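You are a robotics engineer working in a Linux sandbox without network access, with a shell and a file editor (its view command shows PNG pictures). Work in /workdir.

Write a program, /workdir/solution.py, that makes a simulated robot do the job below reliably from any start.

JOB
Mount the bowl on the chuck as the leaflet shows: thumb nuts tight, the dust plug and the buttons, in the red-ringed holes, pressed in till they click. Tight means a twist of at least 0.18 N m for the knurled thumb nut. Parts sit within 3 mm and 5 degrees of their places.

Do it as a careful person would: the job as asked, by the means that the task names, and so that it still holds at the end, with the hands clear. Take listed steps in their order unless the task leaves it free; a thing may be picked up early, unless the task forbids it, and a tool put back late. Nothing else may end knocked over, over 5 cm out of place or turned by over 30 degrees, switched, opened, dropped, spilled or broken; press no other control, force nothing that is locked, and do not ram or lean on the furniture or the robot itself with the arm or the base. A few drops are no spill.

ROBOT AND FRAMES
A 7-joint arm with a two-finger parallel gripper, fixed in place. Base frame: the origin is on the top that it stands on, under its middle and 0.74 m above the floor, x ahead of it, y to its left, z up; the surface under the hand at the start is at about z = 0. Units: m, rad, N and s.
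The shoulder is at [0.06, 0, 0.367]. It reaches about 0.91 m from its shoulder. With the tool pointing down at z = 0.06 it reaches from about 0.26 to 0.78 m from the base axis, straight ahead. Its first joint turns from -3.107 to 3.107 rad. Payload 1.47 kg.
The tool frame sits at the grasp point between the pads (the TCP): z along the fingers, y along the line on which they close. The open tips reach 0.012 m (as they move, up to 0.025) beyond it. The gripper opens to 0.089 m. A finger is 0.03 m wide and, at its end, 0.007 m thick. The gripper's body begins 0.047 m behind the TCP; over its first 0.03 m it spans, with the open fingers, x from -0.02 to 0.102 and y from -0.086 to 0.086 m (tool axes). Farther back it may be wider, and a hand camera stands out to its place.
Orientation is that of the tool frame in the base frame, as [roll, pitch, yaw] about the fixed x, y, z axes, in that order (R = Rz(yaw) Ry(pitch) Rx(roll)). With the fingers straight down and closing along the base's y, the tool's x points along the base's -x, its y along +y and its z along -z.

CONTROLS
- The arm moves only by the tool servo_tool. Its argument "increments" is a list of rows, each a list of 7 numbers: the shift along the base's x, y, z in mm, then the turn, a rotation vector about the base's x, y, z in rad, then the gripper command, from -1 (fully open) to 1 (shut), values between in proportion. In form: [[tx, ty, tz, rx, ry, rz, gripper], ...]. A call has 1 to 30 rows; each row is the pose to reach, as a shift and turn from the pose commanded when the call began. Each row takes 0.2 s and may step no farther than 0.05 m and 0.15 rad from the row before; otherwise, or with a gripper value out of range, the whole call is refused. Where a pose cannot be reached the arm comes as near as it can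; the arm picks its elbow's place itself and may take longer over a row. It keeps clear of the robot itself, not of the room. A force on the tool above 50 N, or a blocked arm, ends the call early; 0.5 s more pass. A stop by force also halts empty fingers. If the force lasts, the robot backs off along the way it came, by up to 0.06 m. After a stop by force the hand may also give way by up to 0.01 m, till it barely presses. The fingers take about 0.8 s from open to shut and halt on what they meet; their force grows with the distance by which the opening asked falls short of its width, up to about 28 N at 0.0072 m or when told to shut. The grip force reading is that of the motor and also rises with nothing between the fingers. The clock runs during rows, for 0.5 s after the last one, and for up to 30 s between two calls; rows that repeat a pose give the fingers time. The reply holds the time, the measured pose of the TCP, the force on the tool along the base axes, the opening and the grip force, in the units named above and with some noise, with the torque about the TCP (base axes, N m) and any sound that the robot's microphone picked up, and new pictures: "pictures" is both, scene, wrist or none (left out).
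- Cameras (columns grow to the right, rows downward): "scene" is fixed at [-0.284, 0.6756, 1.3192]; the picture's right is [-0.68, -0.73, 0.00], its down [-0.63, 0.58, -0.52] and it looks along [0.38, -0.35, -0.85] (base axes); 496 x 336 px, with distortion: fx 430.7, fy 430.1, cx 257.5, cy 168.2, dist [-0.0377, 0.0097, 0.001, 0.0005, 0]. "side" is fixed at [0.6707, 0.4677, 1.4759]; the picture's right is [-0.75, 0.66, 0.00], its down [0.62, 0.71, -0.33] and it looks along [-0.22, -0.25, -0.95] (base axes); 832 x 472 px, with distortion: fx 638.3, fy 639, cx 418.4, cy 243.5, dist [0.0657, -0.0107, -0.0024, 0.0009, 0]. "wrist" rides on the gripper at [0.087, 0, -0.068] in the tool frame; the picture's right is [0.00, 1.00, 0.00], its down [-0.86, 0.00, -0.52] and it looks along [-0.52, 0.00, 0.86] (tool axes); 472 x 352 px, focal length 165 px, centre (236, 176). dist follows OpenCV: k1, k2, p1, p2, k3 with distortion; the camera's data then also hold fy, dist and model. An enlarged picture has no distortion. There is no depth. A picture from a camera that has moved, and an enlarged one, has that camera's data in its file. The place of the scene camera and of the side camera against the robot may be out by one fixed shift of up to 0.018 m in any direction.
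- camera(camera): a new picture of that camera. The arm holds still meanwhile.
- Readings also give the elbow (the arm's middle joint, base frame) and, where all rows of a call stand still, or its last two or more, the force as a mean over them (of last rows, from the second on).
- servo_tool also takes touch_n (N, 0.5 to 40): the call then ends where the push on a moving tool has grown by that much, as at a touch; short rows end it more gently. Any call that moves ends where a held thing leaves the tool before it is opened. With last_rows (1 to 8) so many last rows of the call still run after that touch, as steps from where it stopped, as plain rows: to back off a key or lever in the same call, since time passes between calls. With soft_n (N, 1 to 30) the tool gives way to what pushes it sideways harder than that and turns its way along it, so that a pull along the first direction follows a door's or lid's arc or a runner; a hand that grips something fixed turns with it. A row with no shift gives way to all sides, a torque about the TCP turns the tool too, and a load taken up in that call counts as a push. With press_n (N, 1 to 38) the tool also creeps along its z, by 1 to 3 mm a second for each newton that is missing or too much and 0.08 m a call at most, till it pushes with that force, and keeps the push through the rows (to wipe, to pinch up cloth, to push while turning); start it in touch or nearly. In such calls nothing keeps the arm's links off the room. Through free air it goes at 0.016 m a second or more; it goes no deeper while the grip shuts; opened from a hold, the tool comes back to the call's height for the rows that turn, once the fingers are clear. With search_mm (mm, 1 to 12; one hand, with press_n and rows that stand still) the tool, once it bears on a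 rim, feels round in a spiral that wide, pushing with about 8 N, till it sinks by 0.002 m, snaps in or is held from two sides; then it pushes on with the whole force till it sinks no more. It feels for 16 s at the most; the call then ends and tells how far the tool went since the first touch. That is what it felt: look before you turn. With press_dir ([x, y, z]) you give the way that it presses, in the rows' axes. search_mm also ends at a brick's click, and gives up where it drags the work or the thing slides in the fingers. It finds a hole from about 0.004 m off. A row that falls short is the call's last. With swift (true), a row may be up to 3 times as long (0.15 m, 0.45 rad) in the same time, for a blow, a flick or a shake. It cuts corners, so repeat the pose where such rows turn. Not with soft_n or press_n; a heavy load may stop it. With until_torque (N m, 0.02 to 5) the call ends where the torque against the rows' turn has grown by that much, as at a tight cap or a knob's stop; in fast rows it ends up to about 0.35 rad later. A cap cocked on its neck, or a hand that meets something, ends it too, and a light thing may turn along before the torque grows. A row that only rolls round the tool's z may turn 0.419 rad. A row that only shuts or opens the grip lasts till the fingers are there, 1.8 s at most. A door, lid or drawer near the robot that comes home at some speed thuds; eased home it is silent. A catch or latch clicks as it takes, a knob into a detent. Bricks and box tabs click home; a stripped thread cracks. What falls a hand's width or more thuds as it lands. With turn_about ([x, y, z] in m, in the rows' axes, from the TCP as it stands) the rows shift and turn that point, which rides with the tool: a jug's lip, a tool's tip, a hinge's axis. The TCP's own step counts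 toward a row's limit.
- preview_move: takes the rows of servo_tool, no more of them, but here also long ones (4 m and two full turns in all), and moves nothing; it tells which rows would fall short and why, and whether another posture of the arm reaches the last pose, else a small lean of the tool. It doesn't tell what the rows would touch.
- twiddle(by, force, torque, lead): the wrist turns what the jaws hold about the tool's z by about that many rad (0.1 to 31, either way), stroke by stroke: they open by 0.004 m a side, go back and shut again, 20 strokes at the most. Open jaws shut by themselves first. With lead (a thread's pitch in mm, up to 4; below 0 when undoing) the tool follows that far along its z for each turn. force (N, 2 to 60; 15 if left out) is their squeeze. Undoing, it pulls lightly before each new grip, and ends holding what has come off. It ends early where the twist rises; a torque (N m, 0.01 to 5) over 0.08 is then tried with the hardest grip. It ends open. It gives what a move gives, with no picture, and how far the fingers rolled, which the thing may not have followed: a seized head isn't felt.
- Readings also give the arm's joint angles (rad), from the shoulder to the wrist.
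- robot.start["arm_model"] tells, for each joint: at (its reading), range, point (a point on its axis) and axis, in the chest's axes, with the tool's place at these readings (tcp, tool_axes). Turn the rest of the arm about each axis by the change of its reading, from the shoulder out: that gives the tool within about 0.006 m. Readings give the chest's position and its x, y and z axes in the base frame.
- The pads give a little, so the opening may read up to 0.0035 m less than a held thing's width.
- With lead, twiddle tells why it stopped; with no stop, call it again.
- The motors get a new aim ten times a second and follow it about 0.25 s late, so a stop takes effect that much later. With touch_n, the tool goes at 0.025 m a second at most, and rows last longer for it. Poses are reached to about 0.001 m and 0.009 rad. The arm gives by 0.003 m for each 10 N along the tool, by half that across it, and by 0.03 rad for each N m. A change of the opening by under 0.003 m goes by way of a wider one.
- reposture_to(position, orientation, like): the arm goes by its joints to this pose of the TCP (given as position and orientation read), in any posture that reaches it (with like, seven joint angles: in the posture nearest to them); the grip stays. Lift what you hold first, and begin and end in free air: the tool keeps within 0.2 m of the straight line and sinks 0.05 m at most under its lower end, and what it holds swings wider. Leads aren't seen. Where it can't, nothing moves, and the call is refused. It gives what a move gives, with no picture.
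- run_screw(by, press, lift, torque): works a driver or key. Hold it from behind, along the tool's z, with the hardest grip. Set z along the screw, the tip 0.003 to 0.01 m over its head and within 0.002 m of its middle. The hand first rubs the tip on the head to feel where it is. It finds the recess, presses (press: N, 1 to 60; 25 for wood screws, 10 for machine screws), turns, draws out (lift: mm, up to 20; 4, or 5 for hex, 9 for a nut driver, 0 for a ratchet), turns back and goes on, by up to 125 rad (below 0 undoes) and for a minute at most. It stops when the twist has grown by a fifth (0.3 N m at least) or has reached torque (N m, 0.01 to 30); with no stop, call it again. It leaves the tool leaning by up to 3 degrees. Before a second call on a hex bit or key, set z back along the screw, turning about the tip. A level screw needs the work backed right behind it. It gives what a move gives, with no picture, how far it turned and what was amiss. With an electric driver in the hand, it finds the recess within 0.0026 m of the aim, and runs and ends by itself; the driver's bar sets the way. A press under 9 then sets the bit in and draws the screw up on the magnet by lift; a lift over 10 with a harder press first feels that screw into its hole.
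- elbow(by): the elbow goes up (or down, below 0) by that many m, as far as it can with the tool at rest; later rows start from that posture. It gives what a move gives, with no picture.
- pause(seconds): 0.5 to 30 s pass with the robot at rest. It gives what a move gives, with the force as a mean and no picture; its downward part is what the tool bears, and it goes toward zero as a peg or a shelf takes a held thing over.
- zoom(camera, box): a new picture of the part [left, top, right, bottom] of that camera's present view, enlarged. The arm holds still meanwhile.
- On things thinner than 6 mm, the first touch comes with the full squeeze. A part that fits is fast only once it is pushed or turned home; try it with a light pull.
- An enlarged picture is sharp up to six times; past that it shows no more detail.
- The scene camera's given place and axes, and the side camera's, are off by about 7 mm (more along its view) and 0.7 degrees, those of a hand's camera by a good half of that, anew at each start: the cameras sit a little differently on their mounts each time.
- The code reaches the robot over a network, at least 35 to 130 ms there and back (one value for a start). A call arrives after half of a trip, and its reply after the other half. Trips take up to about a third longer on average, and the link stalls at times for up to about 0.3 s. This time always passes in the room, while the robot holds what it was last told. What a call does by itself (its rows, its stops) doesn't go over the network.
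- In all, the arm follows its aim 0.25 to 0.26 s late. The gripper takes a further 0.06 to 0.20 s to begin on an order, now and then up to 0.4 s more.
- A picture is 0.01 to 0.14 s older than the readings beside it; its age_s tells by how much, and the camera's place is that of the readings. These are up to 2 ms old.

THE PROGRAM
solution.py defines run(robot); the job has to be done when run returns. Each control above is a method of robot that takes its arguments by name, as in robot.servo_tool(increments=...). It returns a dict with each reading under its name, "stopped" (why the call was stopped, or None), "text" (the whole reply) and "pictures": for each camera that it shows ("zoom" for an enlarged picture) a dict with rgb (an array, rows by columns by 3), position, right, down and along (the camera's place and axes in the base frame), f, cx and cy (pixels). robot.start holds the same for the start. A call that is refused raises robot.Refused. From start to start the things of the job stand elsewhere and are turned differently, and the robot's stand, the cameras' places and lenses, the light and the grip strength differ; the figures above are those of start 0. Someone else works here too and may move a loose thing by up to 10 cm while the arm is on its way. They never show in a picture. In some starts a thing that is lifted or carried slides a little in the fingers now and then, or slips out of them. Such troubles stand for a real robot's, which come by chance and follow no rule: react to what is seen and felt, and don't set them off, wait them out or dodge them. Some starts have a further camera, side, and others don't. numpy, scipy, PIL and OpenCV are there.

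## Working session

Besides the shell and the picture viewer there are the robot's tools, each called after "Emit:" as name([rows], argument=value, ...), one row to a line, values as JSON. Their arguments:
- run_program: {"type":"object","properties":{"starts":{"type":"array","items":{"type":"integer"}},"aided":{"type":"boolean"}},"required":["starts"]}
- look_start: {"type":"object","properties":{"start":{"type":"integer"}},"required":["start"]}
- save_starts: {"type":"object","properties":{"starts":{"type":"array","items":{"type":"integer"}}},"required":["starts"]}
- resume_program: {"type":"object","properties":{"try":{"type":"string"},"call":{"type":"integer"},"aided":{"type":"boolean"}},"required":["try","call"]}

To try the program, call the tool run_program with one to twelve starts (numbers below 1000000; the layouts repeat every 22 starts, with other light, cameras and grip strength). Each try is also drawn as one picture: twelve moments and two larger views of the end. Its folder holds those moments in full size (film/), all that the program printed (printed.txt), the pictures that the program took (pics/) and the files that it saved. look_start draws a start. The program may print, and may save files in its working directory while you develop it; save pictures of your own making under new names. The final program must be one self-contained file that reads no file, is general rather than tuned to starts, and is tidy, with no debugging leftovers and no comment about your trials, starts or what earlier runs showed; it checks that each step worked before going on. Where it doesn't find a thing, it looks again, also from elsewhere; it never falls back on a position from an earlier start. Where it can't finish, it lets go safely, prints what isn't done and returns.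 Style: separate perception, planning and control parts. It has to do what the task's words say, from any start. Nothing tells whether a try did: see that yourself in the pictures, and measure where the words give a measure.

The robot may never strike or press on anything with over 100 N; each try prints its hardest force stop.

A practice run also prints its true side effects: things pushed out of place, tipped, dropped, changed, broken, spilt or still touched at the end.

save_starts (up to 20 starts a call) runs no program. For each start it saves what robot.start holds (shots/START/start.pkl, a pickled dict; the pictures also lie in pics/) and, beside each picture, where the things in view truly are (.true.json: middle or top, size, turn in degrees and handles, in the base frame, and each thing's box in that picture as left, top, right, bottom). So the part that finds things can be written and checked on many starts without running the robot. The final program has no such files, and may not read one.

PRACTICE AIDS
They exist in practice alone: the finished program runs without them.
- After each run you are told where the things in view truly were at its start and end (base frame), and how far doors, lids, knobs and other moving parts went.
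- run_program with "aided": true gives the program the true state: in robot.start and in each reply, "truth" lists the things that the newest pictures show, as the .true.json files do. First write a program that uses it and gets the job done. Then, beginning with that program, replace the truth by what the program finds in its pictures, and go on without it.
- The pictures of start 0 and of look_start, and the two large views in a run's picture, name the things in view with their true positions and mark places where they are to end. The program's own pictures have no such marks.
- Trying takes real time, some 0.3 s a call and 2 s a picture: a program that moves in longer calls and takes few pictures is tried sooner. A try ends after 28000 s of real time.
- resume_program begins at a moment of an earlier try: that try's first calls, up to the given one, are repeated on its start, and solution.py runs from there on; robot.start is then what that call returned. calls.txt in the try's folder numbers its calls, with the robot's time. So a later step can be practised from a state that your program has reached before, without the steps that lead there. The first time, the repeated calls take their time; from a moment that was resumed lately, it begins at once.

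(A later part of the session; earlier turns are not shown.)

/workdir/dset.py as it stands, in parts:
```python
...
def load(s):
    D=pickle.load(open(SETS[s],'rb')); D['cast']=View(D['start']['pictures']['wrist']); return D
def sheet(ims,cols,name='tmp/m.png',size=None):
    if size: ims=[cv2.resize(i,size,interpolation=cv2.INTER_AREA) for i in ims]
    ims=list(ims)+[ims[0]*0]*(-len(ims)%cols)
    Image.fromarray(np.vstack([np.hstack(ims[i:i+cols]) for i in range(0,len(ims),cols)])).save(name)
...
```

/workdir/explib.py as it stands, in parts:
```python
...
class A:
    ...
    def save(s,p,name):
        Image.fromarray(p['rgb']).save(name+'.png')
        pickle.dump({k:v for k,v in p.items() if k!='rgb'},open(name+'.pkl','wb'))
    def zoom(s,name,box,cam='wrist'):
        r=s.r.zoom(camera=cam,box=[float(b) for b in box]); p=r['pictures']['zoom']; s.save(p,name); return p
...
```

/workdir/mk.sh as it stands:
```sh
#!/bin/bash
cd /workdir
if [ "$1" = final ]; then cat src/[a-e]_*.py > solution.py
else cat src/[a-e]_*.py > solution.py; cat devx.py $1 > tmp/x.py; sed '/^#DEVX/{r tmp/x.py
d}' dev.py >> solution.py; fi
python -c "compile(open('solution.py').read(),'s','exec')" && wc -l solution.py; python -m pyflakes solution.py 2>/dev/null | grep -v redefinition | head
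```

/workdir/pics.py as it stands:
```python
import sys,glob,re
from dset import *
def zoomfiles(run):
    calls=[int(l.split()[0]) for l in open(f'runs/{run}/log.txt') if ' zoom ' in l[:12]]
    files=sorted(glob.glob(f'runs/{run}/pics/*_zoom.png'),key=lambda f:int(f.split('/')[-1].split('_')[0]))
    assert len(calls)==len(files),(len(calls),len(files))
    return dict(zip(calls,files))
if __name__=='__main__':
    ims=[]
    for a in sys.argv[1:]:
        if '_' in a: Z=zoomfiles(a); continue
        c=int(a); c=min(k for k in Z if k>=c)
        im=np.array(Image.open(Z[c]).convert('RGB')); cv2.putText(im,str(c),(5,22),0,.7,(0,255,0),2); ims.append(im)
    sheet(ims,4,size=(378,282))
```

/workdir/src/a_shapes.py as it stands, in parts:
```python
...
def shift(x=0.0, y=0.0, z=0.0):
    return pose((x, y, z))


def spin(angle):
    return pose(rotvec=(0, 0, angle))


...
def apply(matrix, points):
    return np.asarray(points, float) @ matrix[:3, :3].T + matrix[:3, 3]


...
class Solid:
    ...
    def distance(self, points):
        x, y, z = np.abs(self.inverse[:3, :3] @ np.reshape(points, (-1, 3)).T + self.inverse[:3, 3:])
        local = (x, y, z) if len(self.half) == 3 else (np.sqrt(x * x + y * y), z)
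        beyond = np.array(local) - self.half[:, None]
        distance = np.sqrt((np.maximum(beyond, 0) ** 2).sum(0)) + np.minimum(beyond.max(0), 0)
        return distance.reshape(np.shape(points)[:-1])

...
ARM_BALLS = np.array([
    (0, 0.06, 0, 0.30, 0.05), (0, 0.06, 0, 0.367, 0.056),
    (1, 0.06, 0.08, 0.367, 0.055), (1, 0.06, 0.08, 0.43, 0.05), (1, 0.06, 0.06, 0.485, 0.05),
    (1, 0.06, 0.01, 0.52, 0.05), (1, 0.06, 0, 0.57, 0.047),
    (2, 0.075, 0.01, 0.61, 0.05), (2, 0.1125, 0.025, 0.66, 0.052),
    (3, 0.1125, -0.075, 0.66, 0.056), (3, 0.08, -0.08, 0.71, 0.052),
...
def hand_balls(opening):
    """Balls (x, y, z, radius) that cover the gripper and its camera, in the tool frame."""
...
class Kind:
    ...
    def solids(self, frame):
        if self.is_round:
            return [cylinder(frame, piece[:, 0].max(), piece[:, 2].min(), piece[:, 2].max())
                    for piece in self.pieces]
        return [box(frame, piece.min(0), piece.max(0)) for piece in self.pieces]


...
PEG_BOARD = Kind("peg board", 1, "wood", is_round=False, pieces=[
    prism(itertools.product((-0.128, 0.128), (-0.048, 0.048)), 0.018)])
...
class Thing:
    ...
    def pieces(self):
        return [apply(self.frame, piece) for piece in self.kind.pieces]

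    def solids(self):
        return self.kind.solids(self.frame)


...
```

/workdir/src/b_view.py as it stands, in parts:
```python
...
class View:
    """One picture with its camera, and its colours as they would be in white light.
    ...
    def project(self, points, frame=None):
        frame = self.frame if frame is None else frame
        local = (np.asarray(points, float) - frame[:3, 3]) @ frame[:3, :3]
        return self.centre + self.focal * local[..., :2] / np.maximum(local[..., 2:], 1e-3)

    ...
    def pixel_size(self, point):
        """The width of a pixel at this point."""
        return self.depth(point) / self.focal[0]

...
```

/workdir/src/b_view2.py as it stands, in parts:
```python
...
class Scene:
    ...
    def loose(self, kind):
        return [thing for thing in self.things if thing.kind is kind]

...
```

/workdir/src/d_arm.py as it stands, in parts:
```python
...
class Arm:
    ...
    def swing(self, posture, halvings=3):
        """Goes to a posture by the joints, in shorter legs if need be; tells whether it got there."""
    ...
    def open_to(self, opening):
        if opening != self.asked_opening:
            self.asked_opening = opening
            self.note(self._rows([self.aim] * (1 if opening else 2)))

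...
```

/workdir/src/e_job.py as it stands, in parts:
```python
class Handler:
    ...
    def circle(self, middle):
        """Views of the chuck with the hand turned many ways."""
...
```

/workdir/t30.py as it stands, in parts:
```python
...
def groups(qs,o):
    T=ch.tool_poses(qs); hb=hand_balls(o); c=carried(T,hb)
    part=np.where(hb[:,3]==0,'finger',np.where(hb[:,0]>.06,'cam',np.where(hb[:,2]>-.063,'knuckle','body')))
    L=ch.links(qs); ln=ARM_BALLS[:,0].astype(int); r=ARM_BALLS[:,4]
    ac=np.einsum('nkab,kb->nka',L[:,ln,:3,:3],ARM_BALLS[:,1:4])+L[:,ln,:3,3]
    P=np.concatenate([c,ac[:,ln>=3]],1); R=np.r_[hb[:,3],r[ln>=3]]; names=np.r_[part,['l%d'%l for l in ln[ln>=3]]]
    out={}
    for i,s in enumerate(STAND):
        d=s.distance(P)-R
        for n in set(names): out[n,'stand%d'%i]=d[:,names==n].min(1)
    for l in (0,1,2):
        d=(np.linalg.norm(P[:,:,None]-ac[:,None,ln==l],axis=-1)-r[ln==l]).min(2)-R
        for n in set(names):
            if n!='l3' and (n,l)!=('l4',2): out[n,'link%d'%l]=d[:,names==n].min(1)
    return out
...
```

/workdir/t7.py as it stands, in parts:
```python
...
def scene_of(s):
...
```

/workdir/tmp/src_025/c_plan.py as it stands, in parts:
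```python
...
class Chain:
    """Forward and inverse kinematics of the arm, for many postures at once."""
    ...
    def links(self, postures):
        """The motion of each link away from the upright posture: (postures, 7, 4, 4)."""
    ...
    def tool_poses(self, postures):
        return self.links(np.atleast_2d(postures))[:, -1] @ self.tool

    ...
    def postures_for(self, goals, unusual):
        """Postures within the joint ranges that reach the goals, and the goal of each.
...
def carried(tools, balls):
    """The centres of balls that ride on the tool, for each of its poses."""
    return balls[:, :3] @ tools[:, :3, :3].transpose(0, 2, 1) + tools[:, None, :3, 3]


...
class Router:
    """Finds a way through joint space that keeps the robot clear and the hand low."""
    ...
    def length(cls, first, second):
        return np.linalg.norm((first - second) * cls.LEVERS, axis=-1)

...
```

```bash
cd /workdir && sed -i "s/ac=np.einsum('nkab,kb->nka',L\[:,ln,:3,:3\],ARM_BALLS\[:,1:4\])+L\[:,ln,:3,3\]/M=L[:,ln]; ac=np.einsum('nkab,kb->nka',M[...,:3,:3],ARM_BALLS[:,1:4])+M[...,:3,3]/" t30.py && python t30.py | sed 's/np.str_//g'
```

```text
(('body'), 'link0') stops n=8 [ 2.  6.  9. 11. 13.] least passed [ 3.  5.  5.  7.  9. 11.]
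(('body'), 'link1') stops n=6 [-13.  -5.   2.   3.   7.] least passed [-19. -14. -12.  -8.  -8.  -6.]
(('body'), 'stand0') stops n=0  least passed [12. 12. 14. 15. 18. 20.]
(('body'), 'stand3') stops n=8 [ 9. 11. 15. 18. 22.] least passed [10. 11. 12. 13. 15. 15.]
(('body'), 'stand5') stops n=1 [9. 9. 9. 9. 9.] least passed [ 6.  6.  9. 10. 12. 21.]
(('cam'), 'link0') stops n=28 [-6.  1.  8. 13. 16.] least passed [-5. -2. -2. -2. -2. -0.]
(('cam'), 'link1') stops n=12 [-14.  -1.   2.   9.  20.] least passed [-33. -33. -26. -21. -13. -11.]
(('cam'), 'stand0') stops n=1 [-7. -7. -7. -7. -7.] least passed [-6.  1.  4. 10. 18. 27.]
(('cam'), 'stand2') stops n=1 [11. 11. 11. 11. 11.] least passed [12. 14. 22. 22. 35. 48.]
(('cam'), 'stand3') stops n=26 [-4.  4.  8. 13. 18.] least passed [-3. -1. -0.  1.  1.  2.]
(('cam'), 'stand5') stops n=5 [-1.  1.  4. 11. 11.] least passed [ 0.  3.  6.  6.  9. 13.]
(('finger'), 'link0') stops n=1 [7. 7. 7. 7. 7.] least passed [ 7.  8.  9. 17. 17. 18.]
(('finger'), 'link1') stops n=1 [-1. -1. -1. -1. -1.] least passed [-15.  -7.  -1.   3.   6.  11.]
(('finger'), 'stand0') stops n=48 [-4.  1.  2.  3. 23.] least passed [-4. -1. -0. -0.  0.  0.]
(('finger'), 'stand2') stops n=1 [18. 18. 18. 18. 18.] least passed [17. 17. 18. 19. 19. 20.]
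(('finger'), 'stand3') stops n=5 [ 1.  3.  9. 12. 18.] least passed [ 2.  4.  7. 10. 10. 13.]
(('finger'), 'stand4') stops n=1 [-6. -6. -6. -6. -6.] least passed [-5. 37. 49. 50. 56. 59.]
(('finger'), 'stand5') stops n=0  least passed [ 5. 13. 15. 15. 16. 17.]
(('knuckle'), 'link0') stops n=13 [-2. 10. 12. 14. 21.] least passed [-0.  7.  7.  8.  8.  9.]
(('knuckle'), 'link1') stops n=2 [-19. -11.  -4.   3.  10.] least passed [-25. -24. -18. -17. -17. -10.]
(('knuckle'), 'stand0') stops n=3 [-3. -1. -0.  2.  4.] least passed [-7. -3. -2. -1. -0. -0.]
(('knuckle'), 'stand2') stops n=1 [14. 14. 14. 14. 14.] least passed [13. 14. 22. 23. 24. 27.]
(('knuckle'), 'stand3') stops n=22 [ 1.  8. 13. 20. 24.] least passed [2. 4. 4. 7. 7. 7.]
(('knuckle'), 'stand4') stops n=0  least passed [ 9. 39. 46. 54. 54. 54.]
(('knuckle'), 'stand5') stops n=4 [ 7. 11. 13. 13. 14.] least passed [ 8.  9. 10. 14. 14. 14.]
(('l3'), 'stand4') stops n=0  least passed [ -1.  20.  74.  74. 103. 139.]
(('l3'), 'stand5') stops n=6 [-47. -21. -18. -18. -18.] least passed [-75. -70. -63. -57. -47. -46.]
(('l4'), 'link0') stops n=2 [-7. -4. -0.  3.  7.] least passed [-7.  1.  3.  4.  4.  5.]
(('l4'), 'link1') stops n=1 [-12. -12. -12. -12. -12.] least passed [-37. -35. -34. -28. -25. -24.]
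(('l4'), 'stand0') stops n=0  least passed [-1. 16. 23. 25. 36. 37.]
(('l4'), 'stand2') stops n=0  least passed [-31.  31.  36.  37.  48.  49.]
(('l4'), 'stand3') stops n=1 [-3. -3. -3. -3. -3.] least passed [-47. -29.  -2.   0.   9.  16.]
(('l4'), 'stand5') stops n=4 [-19. -17. -16. -13.  -7.] least passed [-21. -18. -18. -15. -12.  -7.]
(('l5'), 'link0') stops n=15 [-5.  4.  9. 15. 18.] least passed [-4.  0.  0.  2.  2.  4.]
(('l5'), 'link1') stops n=6 [-42. -35. -21.  -5.   5.] least passed [-42. -34. -33. -26. -24. -18.]
(('l5'), 'stand0') stops n=4 [-15. -10.   3.  16.  21.] least passed [-35. -14.  -6.  -5.  12.  16.]
(('l5'), 'stand1') stops n=0  least passed [-2. 52. 65. 69. 75. 85.]
(('l5'), 'stand2') stops n=0  least passed [-23.  14.  26.  70.  73.  76.]
(('l5'), 'stand3') stops n=0  least passed [-11.   8.  10.  11.  21.  23.]
(('l5'), 'stand5') stops n=12 [-15. -13.  -9.  -5.   3.] least passed [-14. -13. -13. -12. -12. -11.]
(('l6'), 'link0') stops n=4 [ 4.  9. 11. 13. 17.] least passed [3. 5. 8. 8. 9. 9.]
(('l6'), 'link1') stops n=0  least passed [-10.  -8.  -0.   4.   7.   9.]
(('l6'), 'stand5') stops n=0  least passed [ 7.  8.  9. 11. 17. 19.]
```

```bash
cd /workdir && sed -n '423,427p' runs/027_start0/calls.txt; sed -n '392,396p' runs/027_start16/calls.txt; cat > devr.py <<'E'
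def run_(robot):
    r = robot
    print(r.start['position'], r.start['joint angles'])
    for k in range(3):
        x = r.servo_tool(increments=[[-0.81 * i, .46 * i, -.36 * i, 0, 0, 0, .22] for i in range(1, 8)], touch_n=4)
        print(x['position'], x['force'], x['moment'], x['joint angles'], x['stopped'])
        if x['stopped']: break
    x = r.servo_tool(increments=[[-0.81 * 1.5, .46 * 1.5, -.36 * 1.5, 0, 0, 0, .22]] * 4, pictures='both'); print(x['text'])
    r.zoom(camera='wrist', box=[150, 100, 320, 230])
    try: r.camera(camera='side')
    except Exception as e: print(e)
E
cat > solution.py <<'E'
exec(open('/dev/null').read()) if 0 else None
E
cat devr.py | sed 's/run_/run/' > solution.py
```

```text
423 1296.8 s zoom
424 1299.8 s servo_tool
425 1304.0 s servo_tool
426 1306.3 s servo_tool
427 1307.3 s servo_tool
392 1000.7 s reposture_to
393 1002.4 s servo_tool
394 1006.0 s servo_tool
395 1068.6 s twiddle
396 1089.6 s twiddle
```

Emit:
resume_program(try="027_start0", call=425, aided=true)

```text
start 0: the program ran to its end; ended at 1307 s after 4 calls; force stops 0; side effects: bj board is still touched; picture: runs/029_start0/film.png
truly, at the start (base frame, m): bowl jaw middle [0.204, 0.254, 0.005], turned -17.0 degrees; bowl jaw middle [0.185, 0.52, 0.005], turned 105.0 degrees; bowl jaw middle [0.435, 0.308, 0.005], turned 25.0 degrees; bowl jaw middle [0.383, 0.496, 0.005], turned 95.0 degrees; upturned cherry bowl middle [0.497, -0.313, 0.035], turned -35.0 degrees; red dust plug middle [-0.014, -0.23, 0.02], turned 70.0 degrees; knurled thumb nut middle [0.478, 0.127, 0.009], turned -75.0 degrees; rubber button middle [0.337, -0.069, 0.015], turned -163.0 degrees; rubber button middle [0.506, 0.011, 0.015], turned -42.0 degrees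; knurled thumb nut middle [0.53, 0.07, 0.009], turned -31.0 degrees; rubber button middle [0.205, -0.433, 0.015], turned 33.0 degrees; knurled thumb nut middle [0.491, -0.064, 0.009], turned -159.0 degrees; rubber button middle [0.145, -0.051, 0.015], turned 46.0 degrees; rubber button middle [0.407, -0.122, 0.015], turned -85.0 degrees; knurled thumb nut middle [0.557, 0.006, 0.009], turned 42.0 degrees; rubber button middle [0.159, -0.22, 0.015], turned -168.0 degrees
truly, at the end (base frame, m): bowl jaw middle [0.399, 0.07, 0.093], turned -90.0 degrees; bowl jaw middle [0.329, 0.001, 0.093], turned 179.0 degrees; bowl jaw middle [0.33, 0.139, 0.093], turned -1.0 degrees; bowl jaw middle [0.261, 0.071, 0.093], turned 89.0 degrees; upturned cherry bowl middle [0.497, -0.313, 0.035], turned -35.0 degrees; red dust plug middle [0.33, 0.07, 0.088], turned -170.0 degrees; knurled thumb nut middle [0.376, 0.07, 0.107], turned -75.0 degrees; rubber button middle [0.412, 0.036, 0.104], turned -73.0 degrees; rubber button middle [0.412, 0.105, 0.104], turned -13.0 degrees; knurled thumb nut middle [0.33, 0.116, 0.107], turned 67.0 degrees; rubber button middle [0.165, -0.381, 0.015], turned -69.0 degrees; knurled thumb nut middle [0.284, 0.07, 0.107], turned 137.0 degrees; rubber button middle [0.145, -0.051, 0.015], turned 46.0 degrees; rubber button middle [0.364, 0.152, 0.104], turned -40.0 degrees; knurled thumb nut middle [0.33, 0.024, 0.107], turned 51.0 degrees; rubber button middle [0.159, -0.22, 0.015], turned -168.0 degrees
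[0.1599, -0.0601, 0.039] [-1.267, 0.939, 0.576, 2.349, -0.504, 1.335, -2.681]
[0.1601, -0.0602, 0.0392] [0.2, -0.1, 0.0] [0.01, -0.02, -0.04] [-1.267, 0.941, 0.576, 2.347, -0.503, 1.339, -2.683] stopped in row 2: the force on the tool changed by as much as was asked; the commanded pose now lies on the row's line, as far along as the tool got
clock: 1306.5
position: [0.1594, -0.0594, 0.0391]
orientation: [-3.14, -1.195, 2.616]
force: [0.3, -0.7, 1.4]
mean force: [-0.34, -0.04, 0.56]
moment: [0.03, -0.01, 0.01]
grip_width: 0.0344
grip_force: 0.1
joint angles: [-1.267, 0.939, 0.576, 2.351, -0.504, 1.337, -2.681]
elbow: [0.1653, -0.2409, 0.5041]
joints allow a turn about the tool's z of: [6.283, -1.047]
chest position: [0.0, 0.0001, 0.3668]
chest axes: [[1.0, 0.0, 0.0], [0.0, 1.0, 0.0], [0.0, 0.0, 1.0]]
```

```bash
cd /workdir && ls runs/029_start0/pics runs/029_start0/film; python - <<'E'
from PIL import Image
import glob
fs=sorted(glob.glob('runs/029_start0/pics/*.png'))[-4:]
print(fs)
W=Image.new('RGB',(1400,900))
x=0
for f,p in zip(fs,[(0,0),(500,0),(0,400),(500,400)]): W.paste(Image.open(f),p)
W.save('tmp/m.png')
E
```

```text
runs/029_start0/film:
00_0s.png
01_35s.png
02_72s.png
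03_100s.png
04_147s.png
05_207s.png
06_296s.png
07_535s.png
08_845s.png
09_1041s.png
10_1225s.png
11_1307s.png

runs/029_start0/pics:
481_scene.json
481_scene.png
481_wrist.json
481_wrist.png
482_zoom.json
482_zoom.png
483_side.json
483_side.png
['runs/029_start0/pics/481_scene.png', 'runs/029_start0/pics/481_wrist.png', 'runs/029_start0/pics/482_zoom.png', 'runs/029_start0/pics/483_side.png']
```

View /workdir/tmp/m.png

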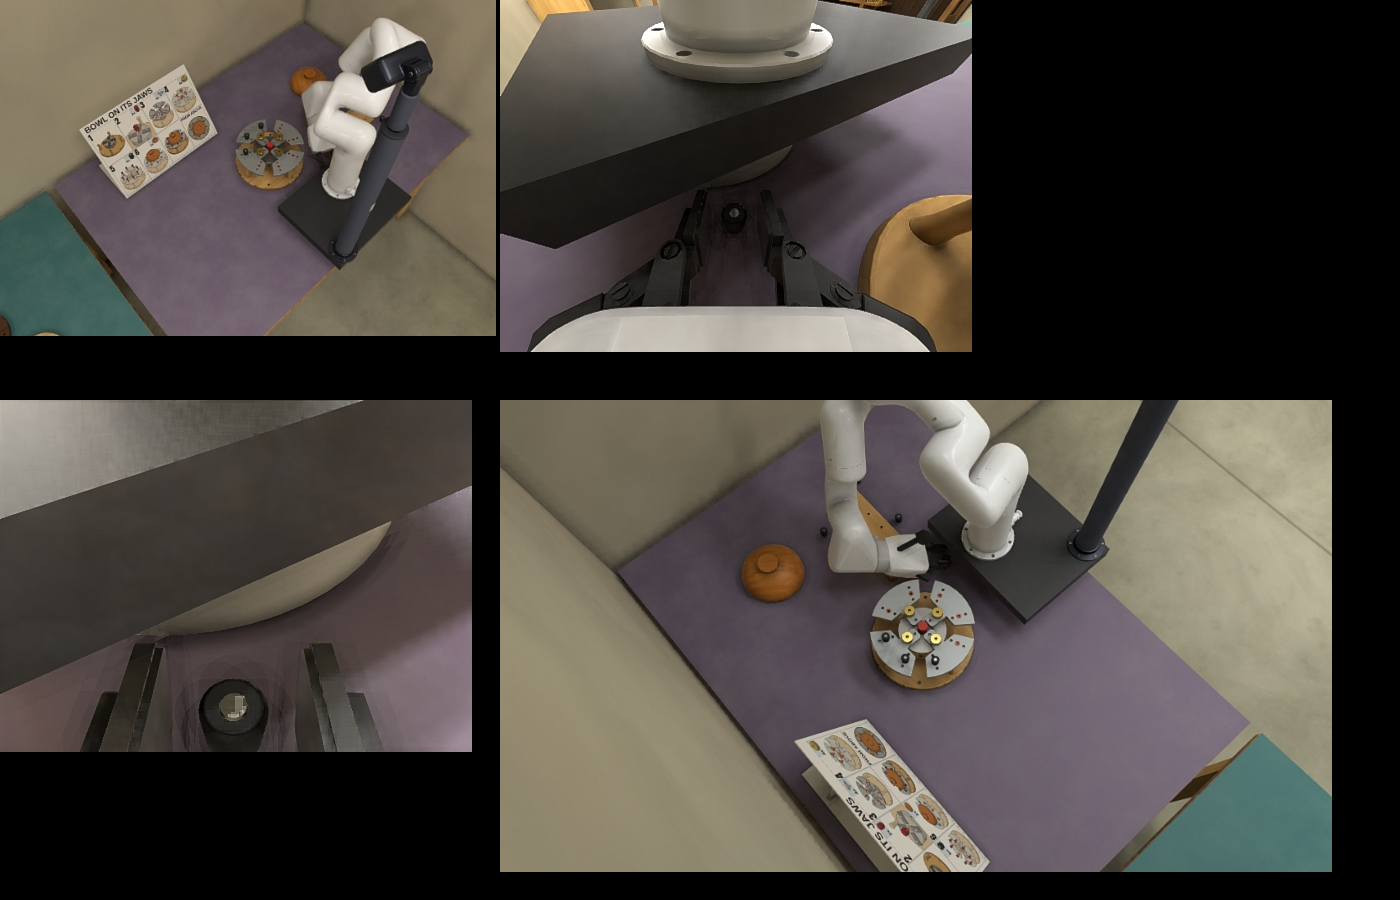

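```bash
cd /workdir && cat > t31.py <<'E'
from t28 import *
D=pickle.load(open('runs/027_start0/data.pkl','rb'))
names={}
for d in D:
    for r in d.get('recs',[d]):
        for t in r.get('truth') or []: names[t['name']]=t
print(names.keys())
for k in names:
    if 'board' in k or 'chuck' in k: print(names[k])
E
python t31.py; grep -l "peg" shots/*/*.json shots/*/pics/*.json 2>/dev/null | head -3
```

```text
[-3.0543 -2.0246 -3.0543 -0.0524 -3.0543 -1.6581 -3.0543] [3.0543 2.0595 3.0543 3.1591 3.0543 3.1067 3.0543]
dict_keys(['bowl jaw', 'upturned cherry bowl', 'red dust plug', 'knurled thumb nut', 'rubber button'])
shots/3/pics/000_scene.true.json
shots/3/pics/000_side.true.json
shots/3/pics/000_wrist.true.json
```

```bash
cd /workdir && grep -l "peg" shots/*/pics/*.json | cut -d/ -f2 | uniq | tr '\n' ' '; python - <<'E'
import json
for t in json.load(open('shots/3/pics/000_scene.true.json')):
    if 'peg' in str(t): print(t)
E
cat > t31.py <<'E'
from t7 import *
import t28
D,sc=scene_of(0)
b=sc.loose(PEG_BOARD); print([(x.spot[:2,3],np.degrees(x.heading),x.blur) for x in b])
ch=Chain(D['start']); q=np.array([[-1.267, 0.939, 0.576, 2.351, -0.504, 1.337, -2.681]]); T=ch.tool_poses(q); hb=hand_balls(.0344)
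s=b[0].solids()[0]; d=s.distance(carried(T,hb)[0])-hb[:,3]
for i in np.argsort(d)[:5]: print(hb[i],d[i])
L=ch.links(q)[0]; ac=np.array([apply(L[int(b[0])],b[1:4]) for b in ARM_BALLS]); print((s.distance(ac)-ARM_BALLS[:,4])[-6:])
print(apply(np.linalg.inv(T[0]),np.vstack(b[0].pieces())))
E
python t31.py; python pics.py 027_start0 416 419 420 423
```

```text
3 [-3.0543 -2.0246 -3.0543 -0.0524 -3.0543 -1.6581 -3.0543] [3.0543 2.0595 3.0543 3.1591 3.0543 3.1067 3.0543]
[(array([ 0.2336, -0.2315]), np.float64(89.99999999999999), np.float64(0.0012732697092562803))]
[ 0.     -0.0312 -0.0235  0.015 ] 0.02301476128608298
[ 0.     -0.0452 -0.0395  0.016 ] 0.023484939267875087
[ 0.    -0.02  -0.067  0.022] 0.023671134202438195
[ 0.    -0.022 -0.1    0.034] 0.023758665495523933
[ 0.     0.022 -0.1    0.034] 0.02600277597939315
[0.1553 0.1155 0.1396 0.0947 0.0544 0.0346]
[[-0.1303 -0.1987 -0.2235]
 [-0.1136 -0.1987 -0.2301]
 [-0.1    -0.2466 -0.1461]
 [-0.0832 -0.2466 -0.1527]
 [-0.0832  0.0231 -0.1047]
 [-0.0664  0.0231 -0.1113]
 [-0.0528 -0.0248 -0.0272]
 [-0.036  -0.0249 -0.0338]]
```

```bash
cd /workdir && cat > solution.py <<'E'
def run(r):
    def go(x, y, z):
        a = r.servo_tool(increments=[[x * i / 3, y * i / 3, z * i / 3, 0, 0, 0, .22] for i in range(1, 4)])
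        a = r.pause(seconds=1.5); print((x, y, z), a['position'], a['orientation'], a['force'], a['moment'])
    go(0, 0, 4); go(0, 0, -6); go(0, 0, -2); go(0, 0, 8); go(-4, 2.3, 0); go(0, 0, -6); go(0, 0, -2); go(0, 0, 8)
E
```

```text
(no output)
```

Emit:
resume_program(try="027_start0", call=425, aided=true)

```text
start 0: the program ran to its end; ended at 1331 s after 16 calls; force stops 0; side effects: none; picture: runs/030_start0/film.png
truly, at the start (base frame, m): bowl jaw middle [0.204, 0.254, 0.005], turned -17.0 degrees; bowl jaw middle [0.185, 0.52, 0.005], turned 105.0 degrees; bowl jaw middle [0.435, 0.308, 0.005], turned 25.0 degrees; bowl jaw middle [0.383, 0.496, 0.005], turned 95.0 degrees; upturned cherry bowl middle [0.497, -0.313, 0.035], turned -35.0 degrees; red dust plug middle [-0.014, -0.23, 0.02], turned 70.0 degrees; knurled thumb nut middle [0.478, 0.127, 0.009], turned -75.0 degrees; rubber button middle [0.337, -0.069, 0.015], turned -163.0 degrees; rubber button middle [0.506, 0.011, 0.015], turned -42.0 degrees; knurled thumb nut middle [0.53, 0.07, 0.009], turned -31.0 degrees; rubber button middle [0.205, -0.433, 0.015], turned 33.0 degrees; knurled thumb nut middle [0.491, -0.064, 0.009], turned -159.0 degrees; rubber button middle [0.145, -0.051, 0.015], turned 46.0 degrees; rubber button middle [0.407, -0.122, 0.015], turned -85.0 degrees; knurled thumb nut middle [0.557, 0.006, 0.009], turned 42.0 degrees; rubber button middle [0.159, -0.22, 0.015], turned -168.0 degrees
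truly, at the end (base frame, m): bowl jaw middle [0.399, 0.07, 0.093], turned -90.0 degrees; bowl jaw middle [0.329, 0.001, 0.093], turned 179.0 degrees; bowl jaw middle [0.33, 0.139, 0.093], turned -1.0 degrees; bowl jaw middle [0.261, 0.071, 0.093], turned 89.0 degrees; upturned cherry bowl middle [0.497, -0.313, 0.035], turned -35.0 degrees; red dust plug middle [0.33, 0.07, 0.088], turned -170.0 degrees; knurled thumb nut middle [0.376, 0.07, 0.107], turned -75.0 degrees; rubber button middle [0.412, 0.036, 0.104], turned -73.0 degrees; rubber button middle [0.412, 0.105, 0.104], turned -13.0 degrees; knurled thumb nut middle [0.33, 0.116, 0.107], turned 67.0 degrees; rubber button middle [0.165, -0.381, 0.015], turned -69.0 degrees; knurled thumb nut middle [0.284, 0.07, 0.107], turned 137.0 degrees; rubber button middle [0.145, -0.051, 0.015], turned 46.0 degrees; rubber button middle [0.364, 0.152, 0.104], turned -40.0 degrees; knurled thumb nut middle [0.33, 0.024, 0.107], turned 51.0 degrees; rubber button middle [0.159, -0.22, 0.015], turned -168.0 degrees
(0, 0, 4) [0.1609, -0.0608, 0.0424] [3.142, -1.202, 2.618] [1.2, -1.0, -1.0] [-0.03, 0.0, 0.04]
(0, 0, -6) [0.1613, -0.0601, 0.0382] [-3.141, -1.187, 2.618] [-1.0, -0.2, 6.1] [-0.27, -0.46, -0.03]
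(0, 0, -2) [0.1608, -0.0599, 0.0369] [-3.14, -1.173, 2.616] [-2.2, 0.3, 11.4] [-0.53, -0.94, 0.01]
(0, 0, 8) [0.1611, -0.06, 0.0428] [-3.141, -1.202, 2.618] [-0.2, -0.4, 0.4] [0.0, 0.0, 0.06]
(-4, 2.3, 0) [0.1566, -0.0589, 0.0426] [-3.141, -1.202, 2.618] [0.5, -1.2, -0.5] [-0.02, 0.02, -0.03]
(0, 0, -6) [0.1565, -0.0583, 0.0384] [-3.14, -1.187, 2.616] [-1.1, -0.3, 6.1] [-0.26, -0.48, -0.05]
(0, 0, -2) [0.1564, -0.0583, 0.0374] [-3.138, -1.178, 2.614] [-1.6, 0.4, 9.3] [-0.46, -0.71, -0.1]
(0, 0, 8) [0.1569, -0.0591, 0.043] [-3.142, -1.202, 2.618] [-0.4, 0.4, -0.5] [-0.01, 0.03, 0.03]
```

```bash
cd /workdir && cat > devh.py <<'E'
def main(job):
    arm = job.arm; r = arm.robot; cam = View(r.start['pictures']['side']); ch = arm.chain
    p = np.array([.45, .15, .62]); s = (p - cam.position) / np.linalg.norm(p - cam.position)
    z = np.array([1., -.3, 0]); z -= s * (z @ s); z /= np.linalg.norm(z)
    for k, o in ((0, .035), (1, .035), (2, .035), (3, .089)):
        T = shift(*p); T[:3, :3] = np.c_[np.cross(s, z), s, z]; T = T @ spin(k * np.pi / 2) @ shift(z=.08)
        qs, _ = ch.postures_for(T[None], True); q = qs[np.argmin(Router.length(qs, arm.posture))]
        arm.open_to(o); arm.swing(q)
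        c = cam.project(p); v = r.zoom(camera='side', box=[c[0] - 120, c[1] - 68, c[0] + 120, c[1] + 68])
        DATA.append(dict(pic=v['pictures']['zoom'], tool=arm.tool, q=arm.posture, o=arm.opening))
E
./mk.sh devh.py
```

```text
2001 solution.py
```

Emit:
run_program(starts=[0], aided=true)

```text
start 0: the program ran to its end; ended at 22 s after 10 calls; force stops 0; side effects: none; picture: runs/031_start0/film.png
truly, at the start (base frame, m): bowl jaw middle [0.204, 0.254, 0.005], turned -17.0 degrees; bowl jaw middle [0.185, 0.52, 0.005], turned 105.0 degrees; bowl jaw middle [0.435, 0.308, 0.005], turned 25.0 degrees; bowl jaw middle [0.383, 0.496, 0.005], turned 95.0 degrees; upturned cherry bowl middle [0.497, -0.313, 0.035], turned -35.0 degrees; red dust plug middle [-0.014, -0.23, 0.02], turned 70.0 degrees; knurled thumb nut middle [0.478, 0.127, 0.009], turned -75.0 degrees; rubber button middle [0.337, -0.069, 0.015], turned -163.0 degrees; rubber button middle [0.506, 0.011, 0.015], turned -42.0 degrees; knurled thumb nut middle [0.53, 0.07, 0.009], turned -31.0 degrees; rubber button middle [0.205, -0.433, 0.015], turned 33.0 degrees; knurled thumb nut middle [0.491, -0.064, 0.009], turned -159.0 degrees; rubber button middle [0.145, -0.051, 0.015], turned 46.0 degrees; rubber button middle [0.407, -0.122, 0.015], turned -85.0 degrees; knurled thumb nut middle [0.557, 0.006, 0.009], turned 42.0 degrees; rubber button middle [0.159, -0.22, 0.015], turned -168.0 degrees
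truly, at the end (base frame, m): bowl jaw middle [0.204, 0.254, 0.005], turned -17.0 degrees; bowl jaw middle [0.185, 0.52, 0.005], turned 105.0 degrees; bowl jaw middle [0.435, 0.308, 0.005], turned 25.0 degrees; bowl jaw middle [0.383, 0.496, 0.005], turned 95.0 degrees; upturned cherry bowl middle [0.497, -0.313, 0.035], turned -35.0 degrees; red dust plug middle [-0.014, -0.23, 0.02], turned 70.0 degrees; knurled thumb nut middle [0.478, 0.127, 0.009], turned -75.0 degrees; rubber button middle [0.337, -0.069, 0.015], turned -163.0 degrees; rubber button middle [0.506, 0.011, 0.015], turned -42.0 degrees; knurled thumb nut middle [0.53, 0.07, 0.009], turned -31.0 degrees; rubber button middle [0.205, -0.433, 0.015], turned 33.0 degrees; knurled thumb nut middle [0.491, -0.064, 0.009], turned -159.0 degrees; rubber button middle [0.145, -0.051, 0.015], turned 46.0 degrees; rubber button middle [0.407, -0.122, 0.015], turned -85.0 degrees; knurled thumb nut middle [0.557, 0.006, 0.009], turned 42.0 degrees; rubber button middle [0.159, -0.22, 0.015], turned -168.0 degrees
[10] done
calls 10 real 17s cpu 1s
```

```bash
cd /workdir && cat > t32.py <<'E'
from dset import *
D=pickle.load(open('runs/031_start0/data.pkl','rb')); ch=Chain(load(0)['start']); ims=[]
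for d in D:
    v=View(d['pic']); im=v.rgb.copy(); hb=hand_balls(d['o'])
    L=ch.links(d['q'][None])[0]; ac=np.array([apply(L[int(b[0])],b[1:4]) for b in ARM_BALLS])
    for c,r in list(zip(apply(d['tool'],hb[:,:3]),hb[:,3]))+list(zip(ac[-4:],ARM_BALLS[-4:,4])):
        cv2.circle(im,tuple(np.round(v.project(c)).astype(int).tolist()),int(r/v.pixel_size(c)),(0,255,0),1)
    c=apply(d['tool'],(-.054,0,-.084)); cv2.circle(im,tuple(np.round(v.project(c)).astype(int).tolist()),3,(255,0,0),-1)
    ims.append(im)
sheet(ims,2)
E
python t32.py
```

```text
(no output)
```

View /workdir/tmp/m.png

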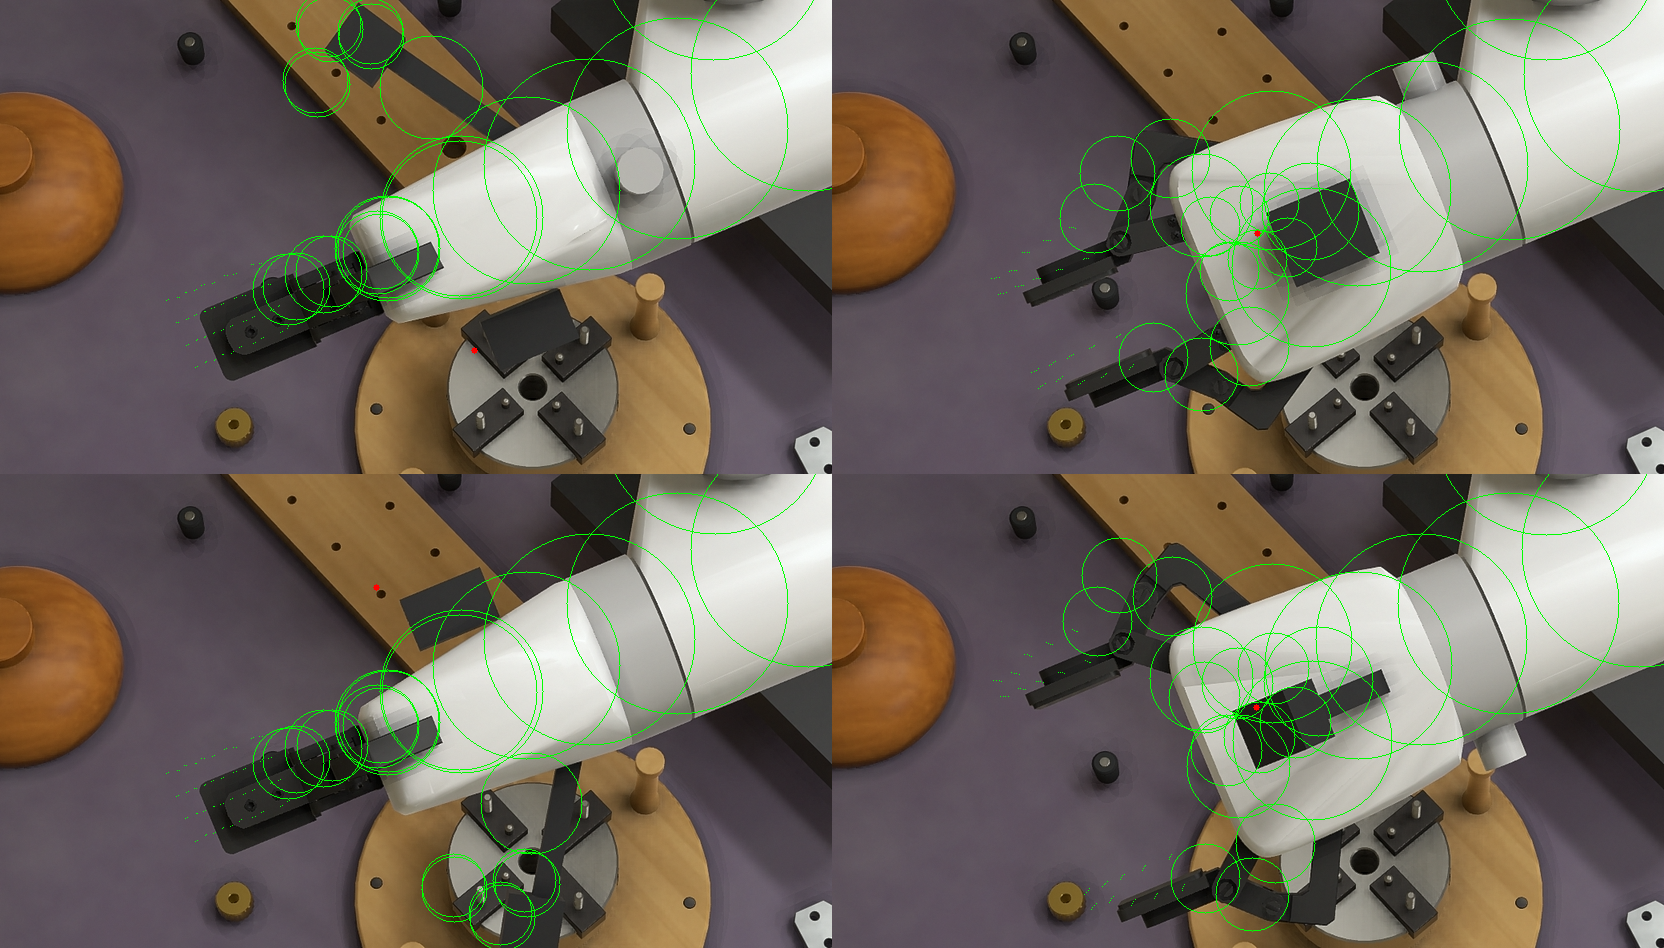

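```bash
cd /workdir && cat > t32.py <<'E'
from dset import *
D=pickle.load(open('runs/031_start0/data.pkl','rb')); ch=Chain(load(0)['start']); ims=[]
grid=len(sys.argv)<2
for k,d in enumerate(D):
    v=View(d['pic']); im=cv2.resize(v.rgb,None,fx=1,fy=1); hb=hand_balls(d['o']); off=np.array([27,14])
    im=np.clip(255*(im/255.)**.6,0,255).astype(np.uint8)
    P=lambda p: tuple(np.round(v.project(apply(d['tool'],p))+off).astype(int).tolist())
    if grid:
      for a in np.arange(-.1,.121,.01):
        for z in np.arange(-.17,.031,.01):
            p=(a,0,z) if k%2==0 else (0,a,z); big=round(a*100)%5==0 and round(z*100)%5==0
            cv2.circle(im,P(p),3 if big else 1,(255,0,0) if big else (0,255,0),-1)
    else:
      for b in hb: cv2.circle(im,P(b[:3]),int(b[3]/v.pixel_size(apply(d['tool'],b[:3]))),(0,255,0),1)
    ims.append(im)
sheet(ims,2)
E
python t32.py
```

```text
(no output)
```

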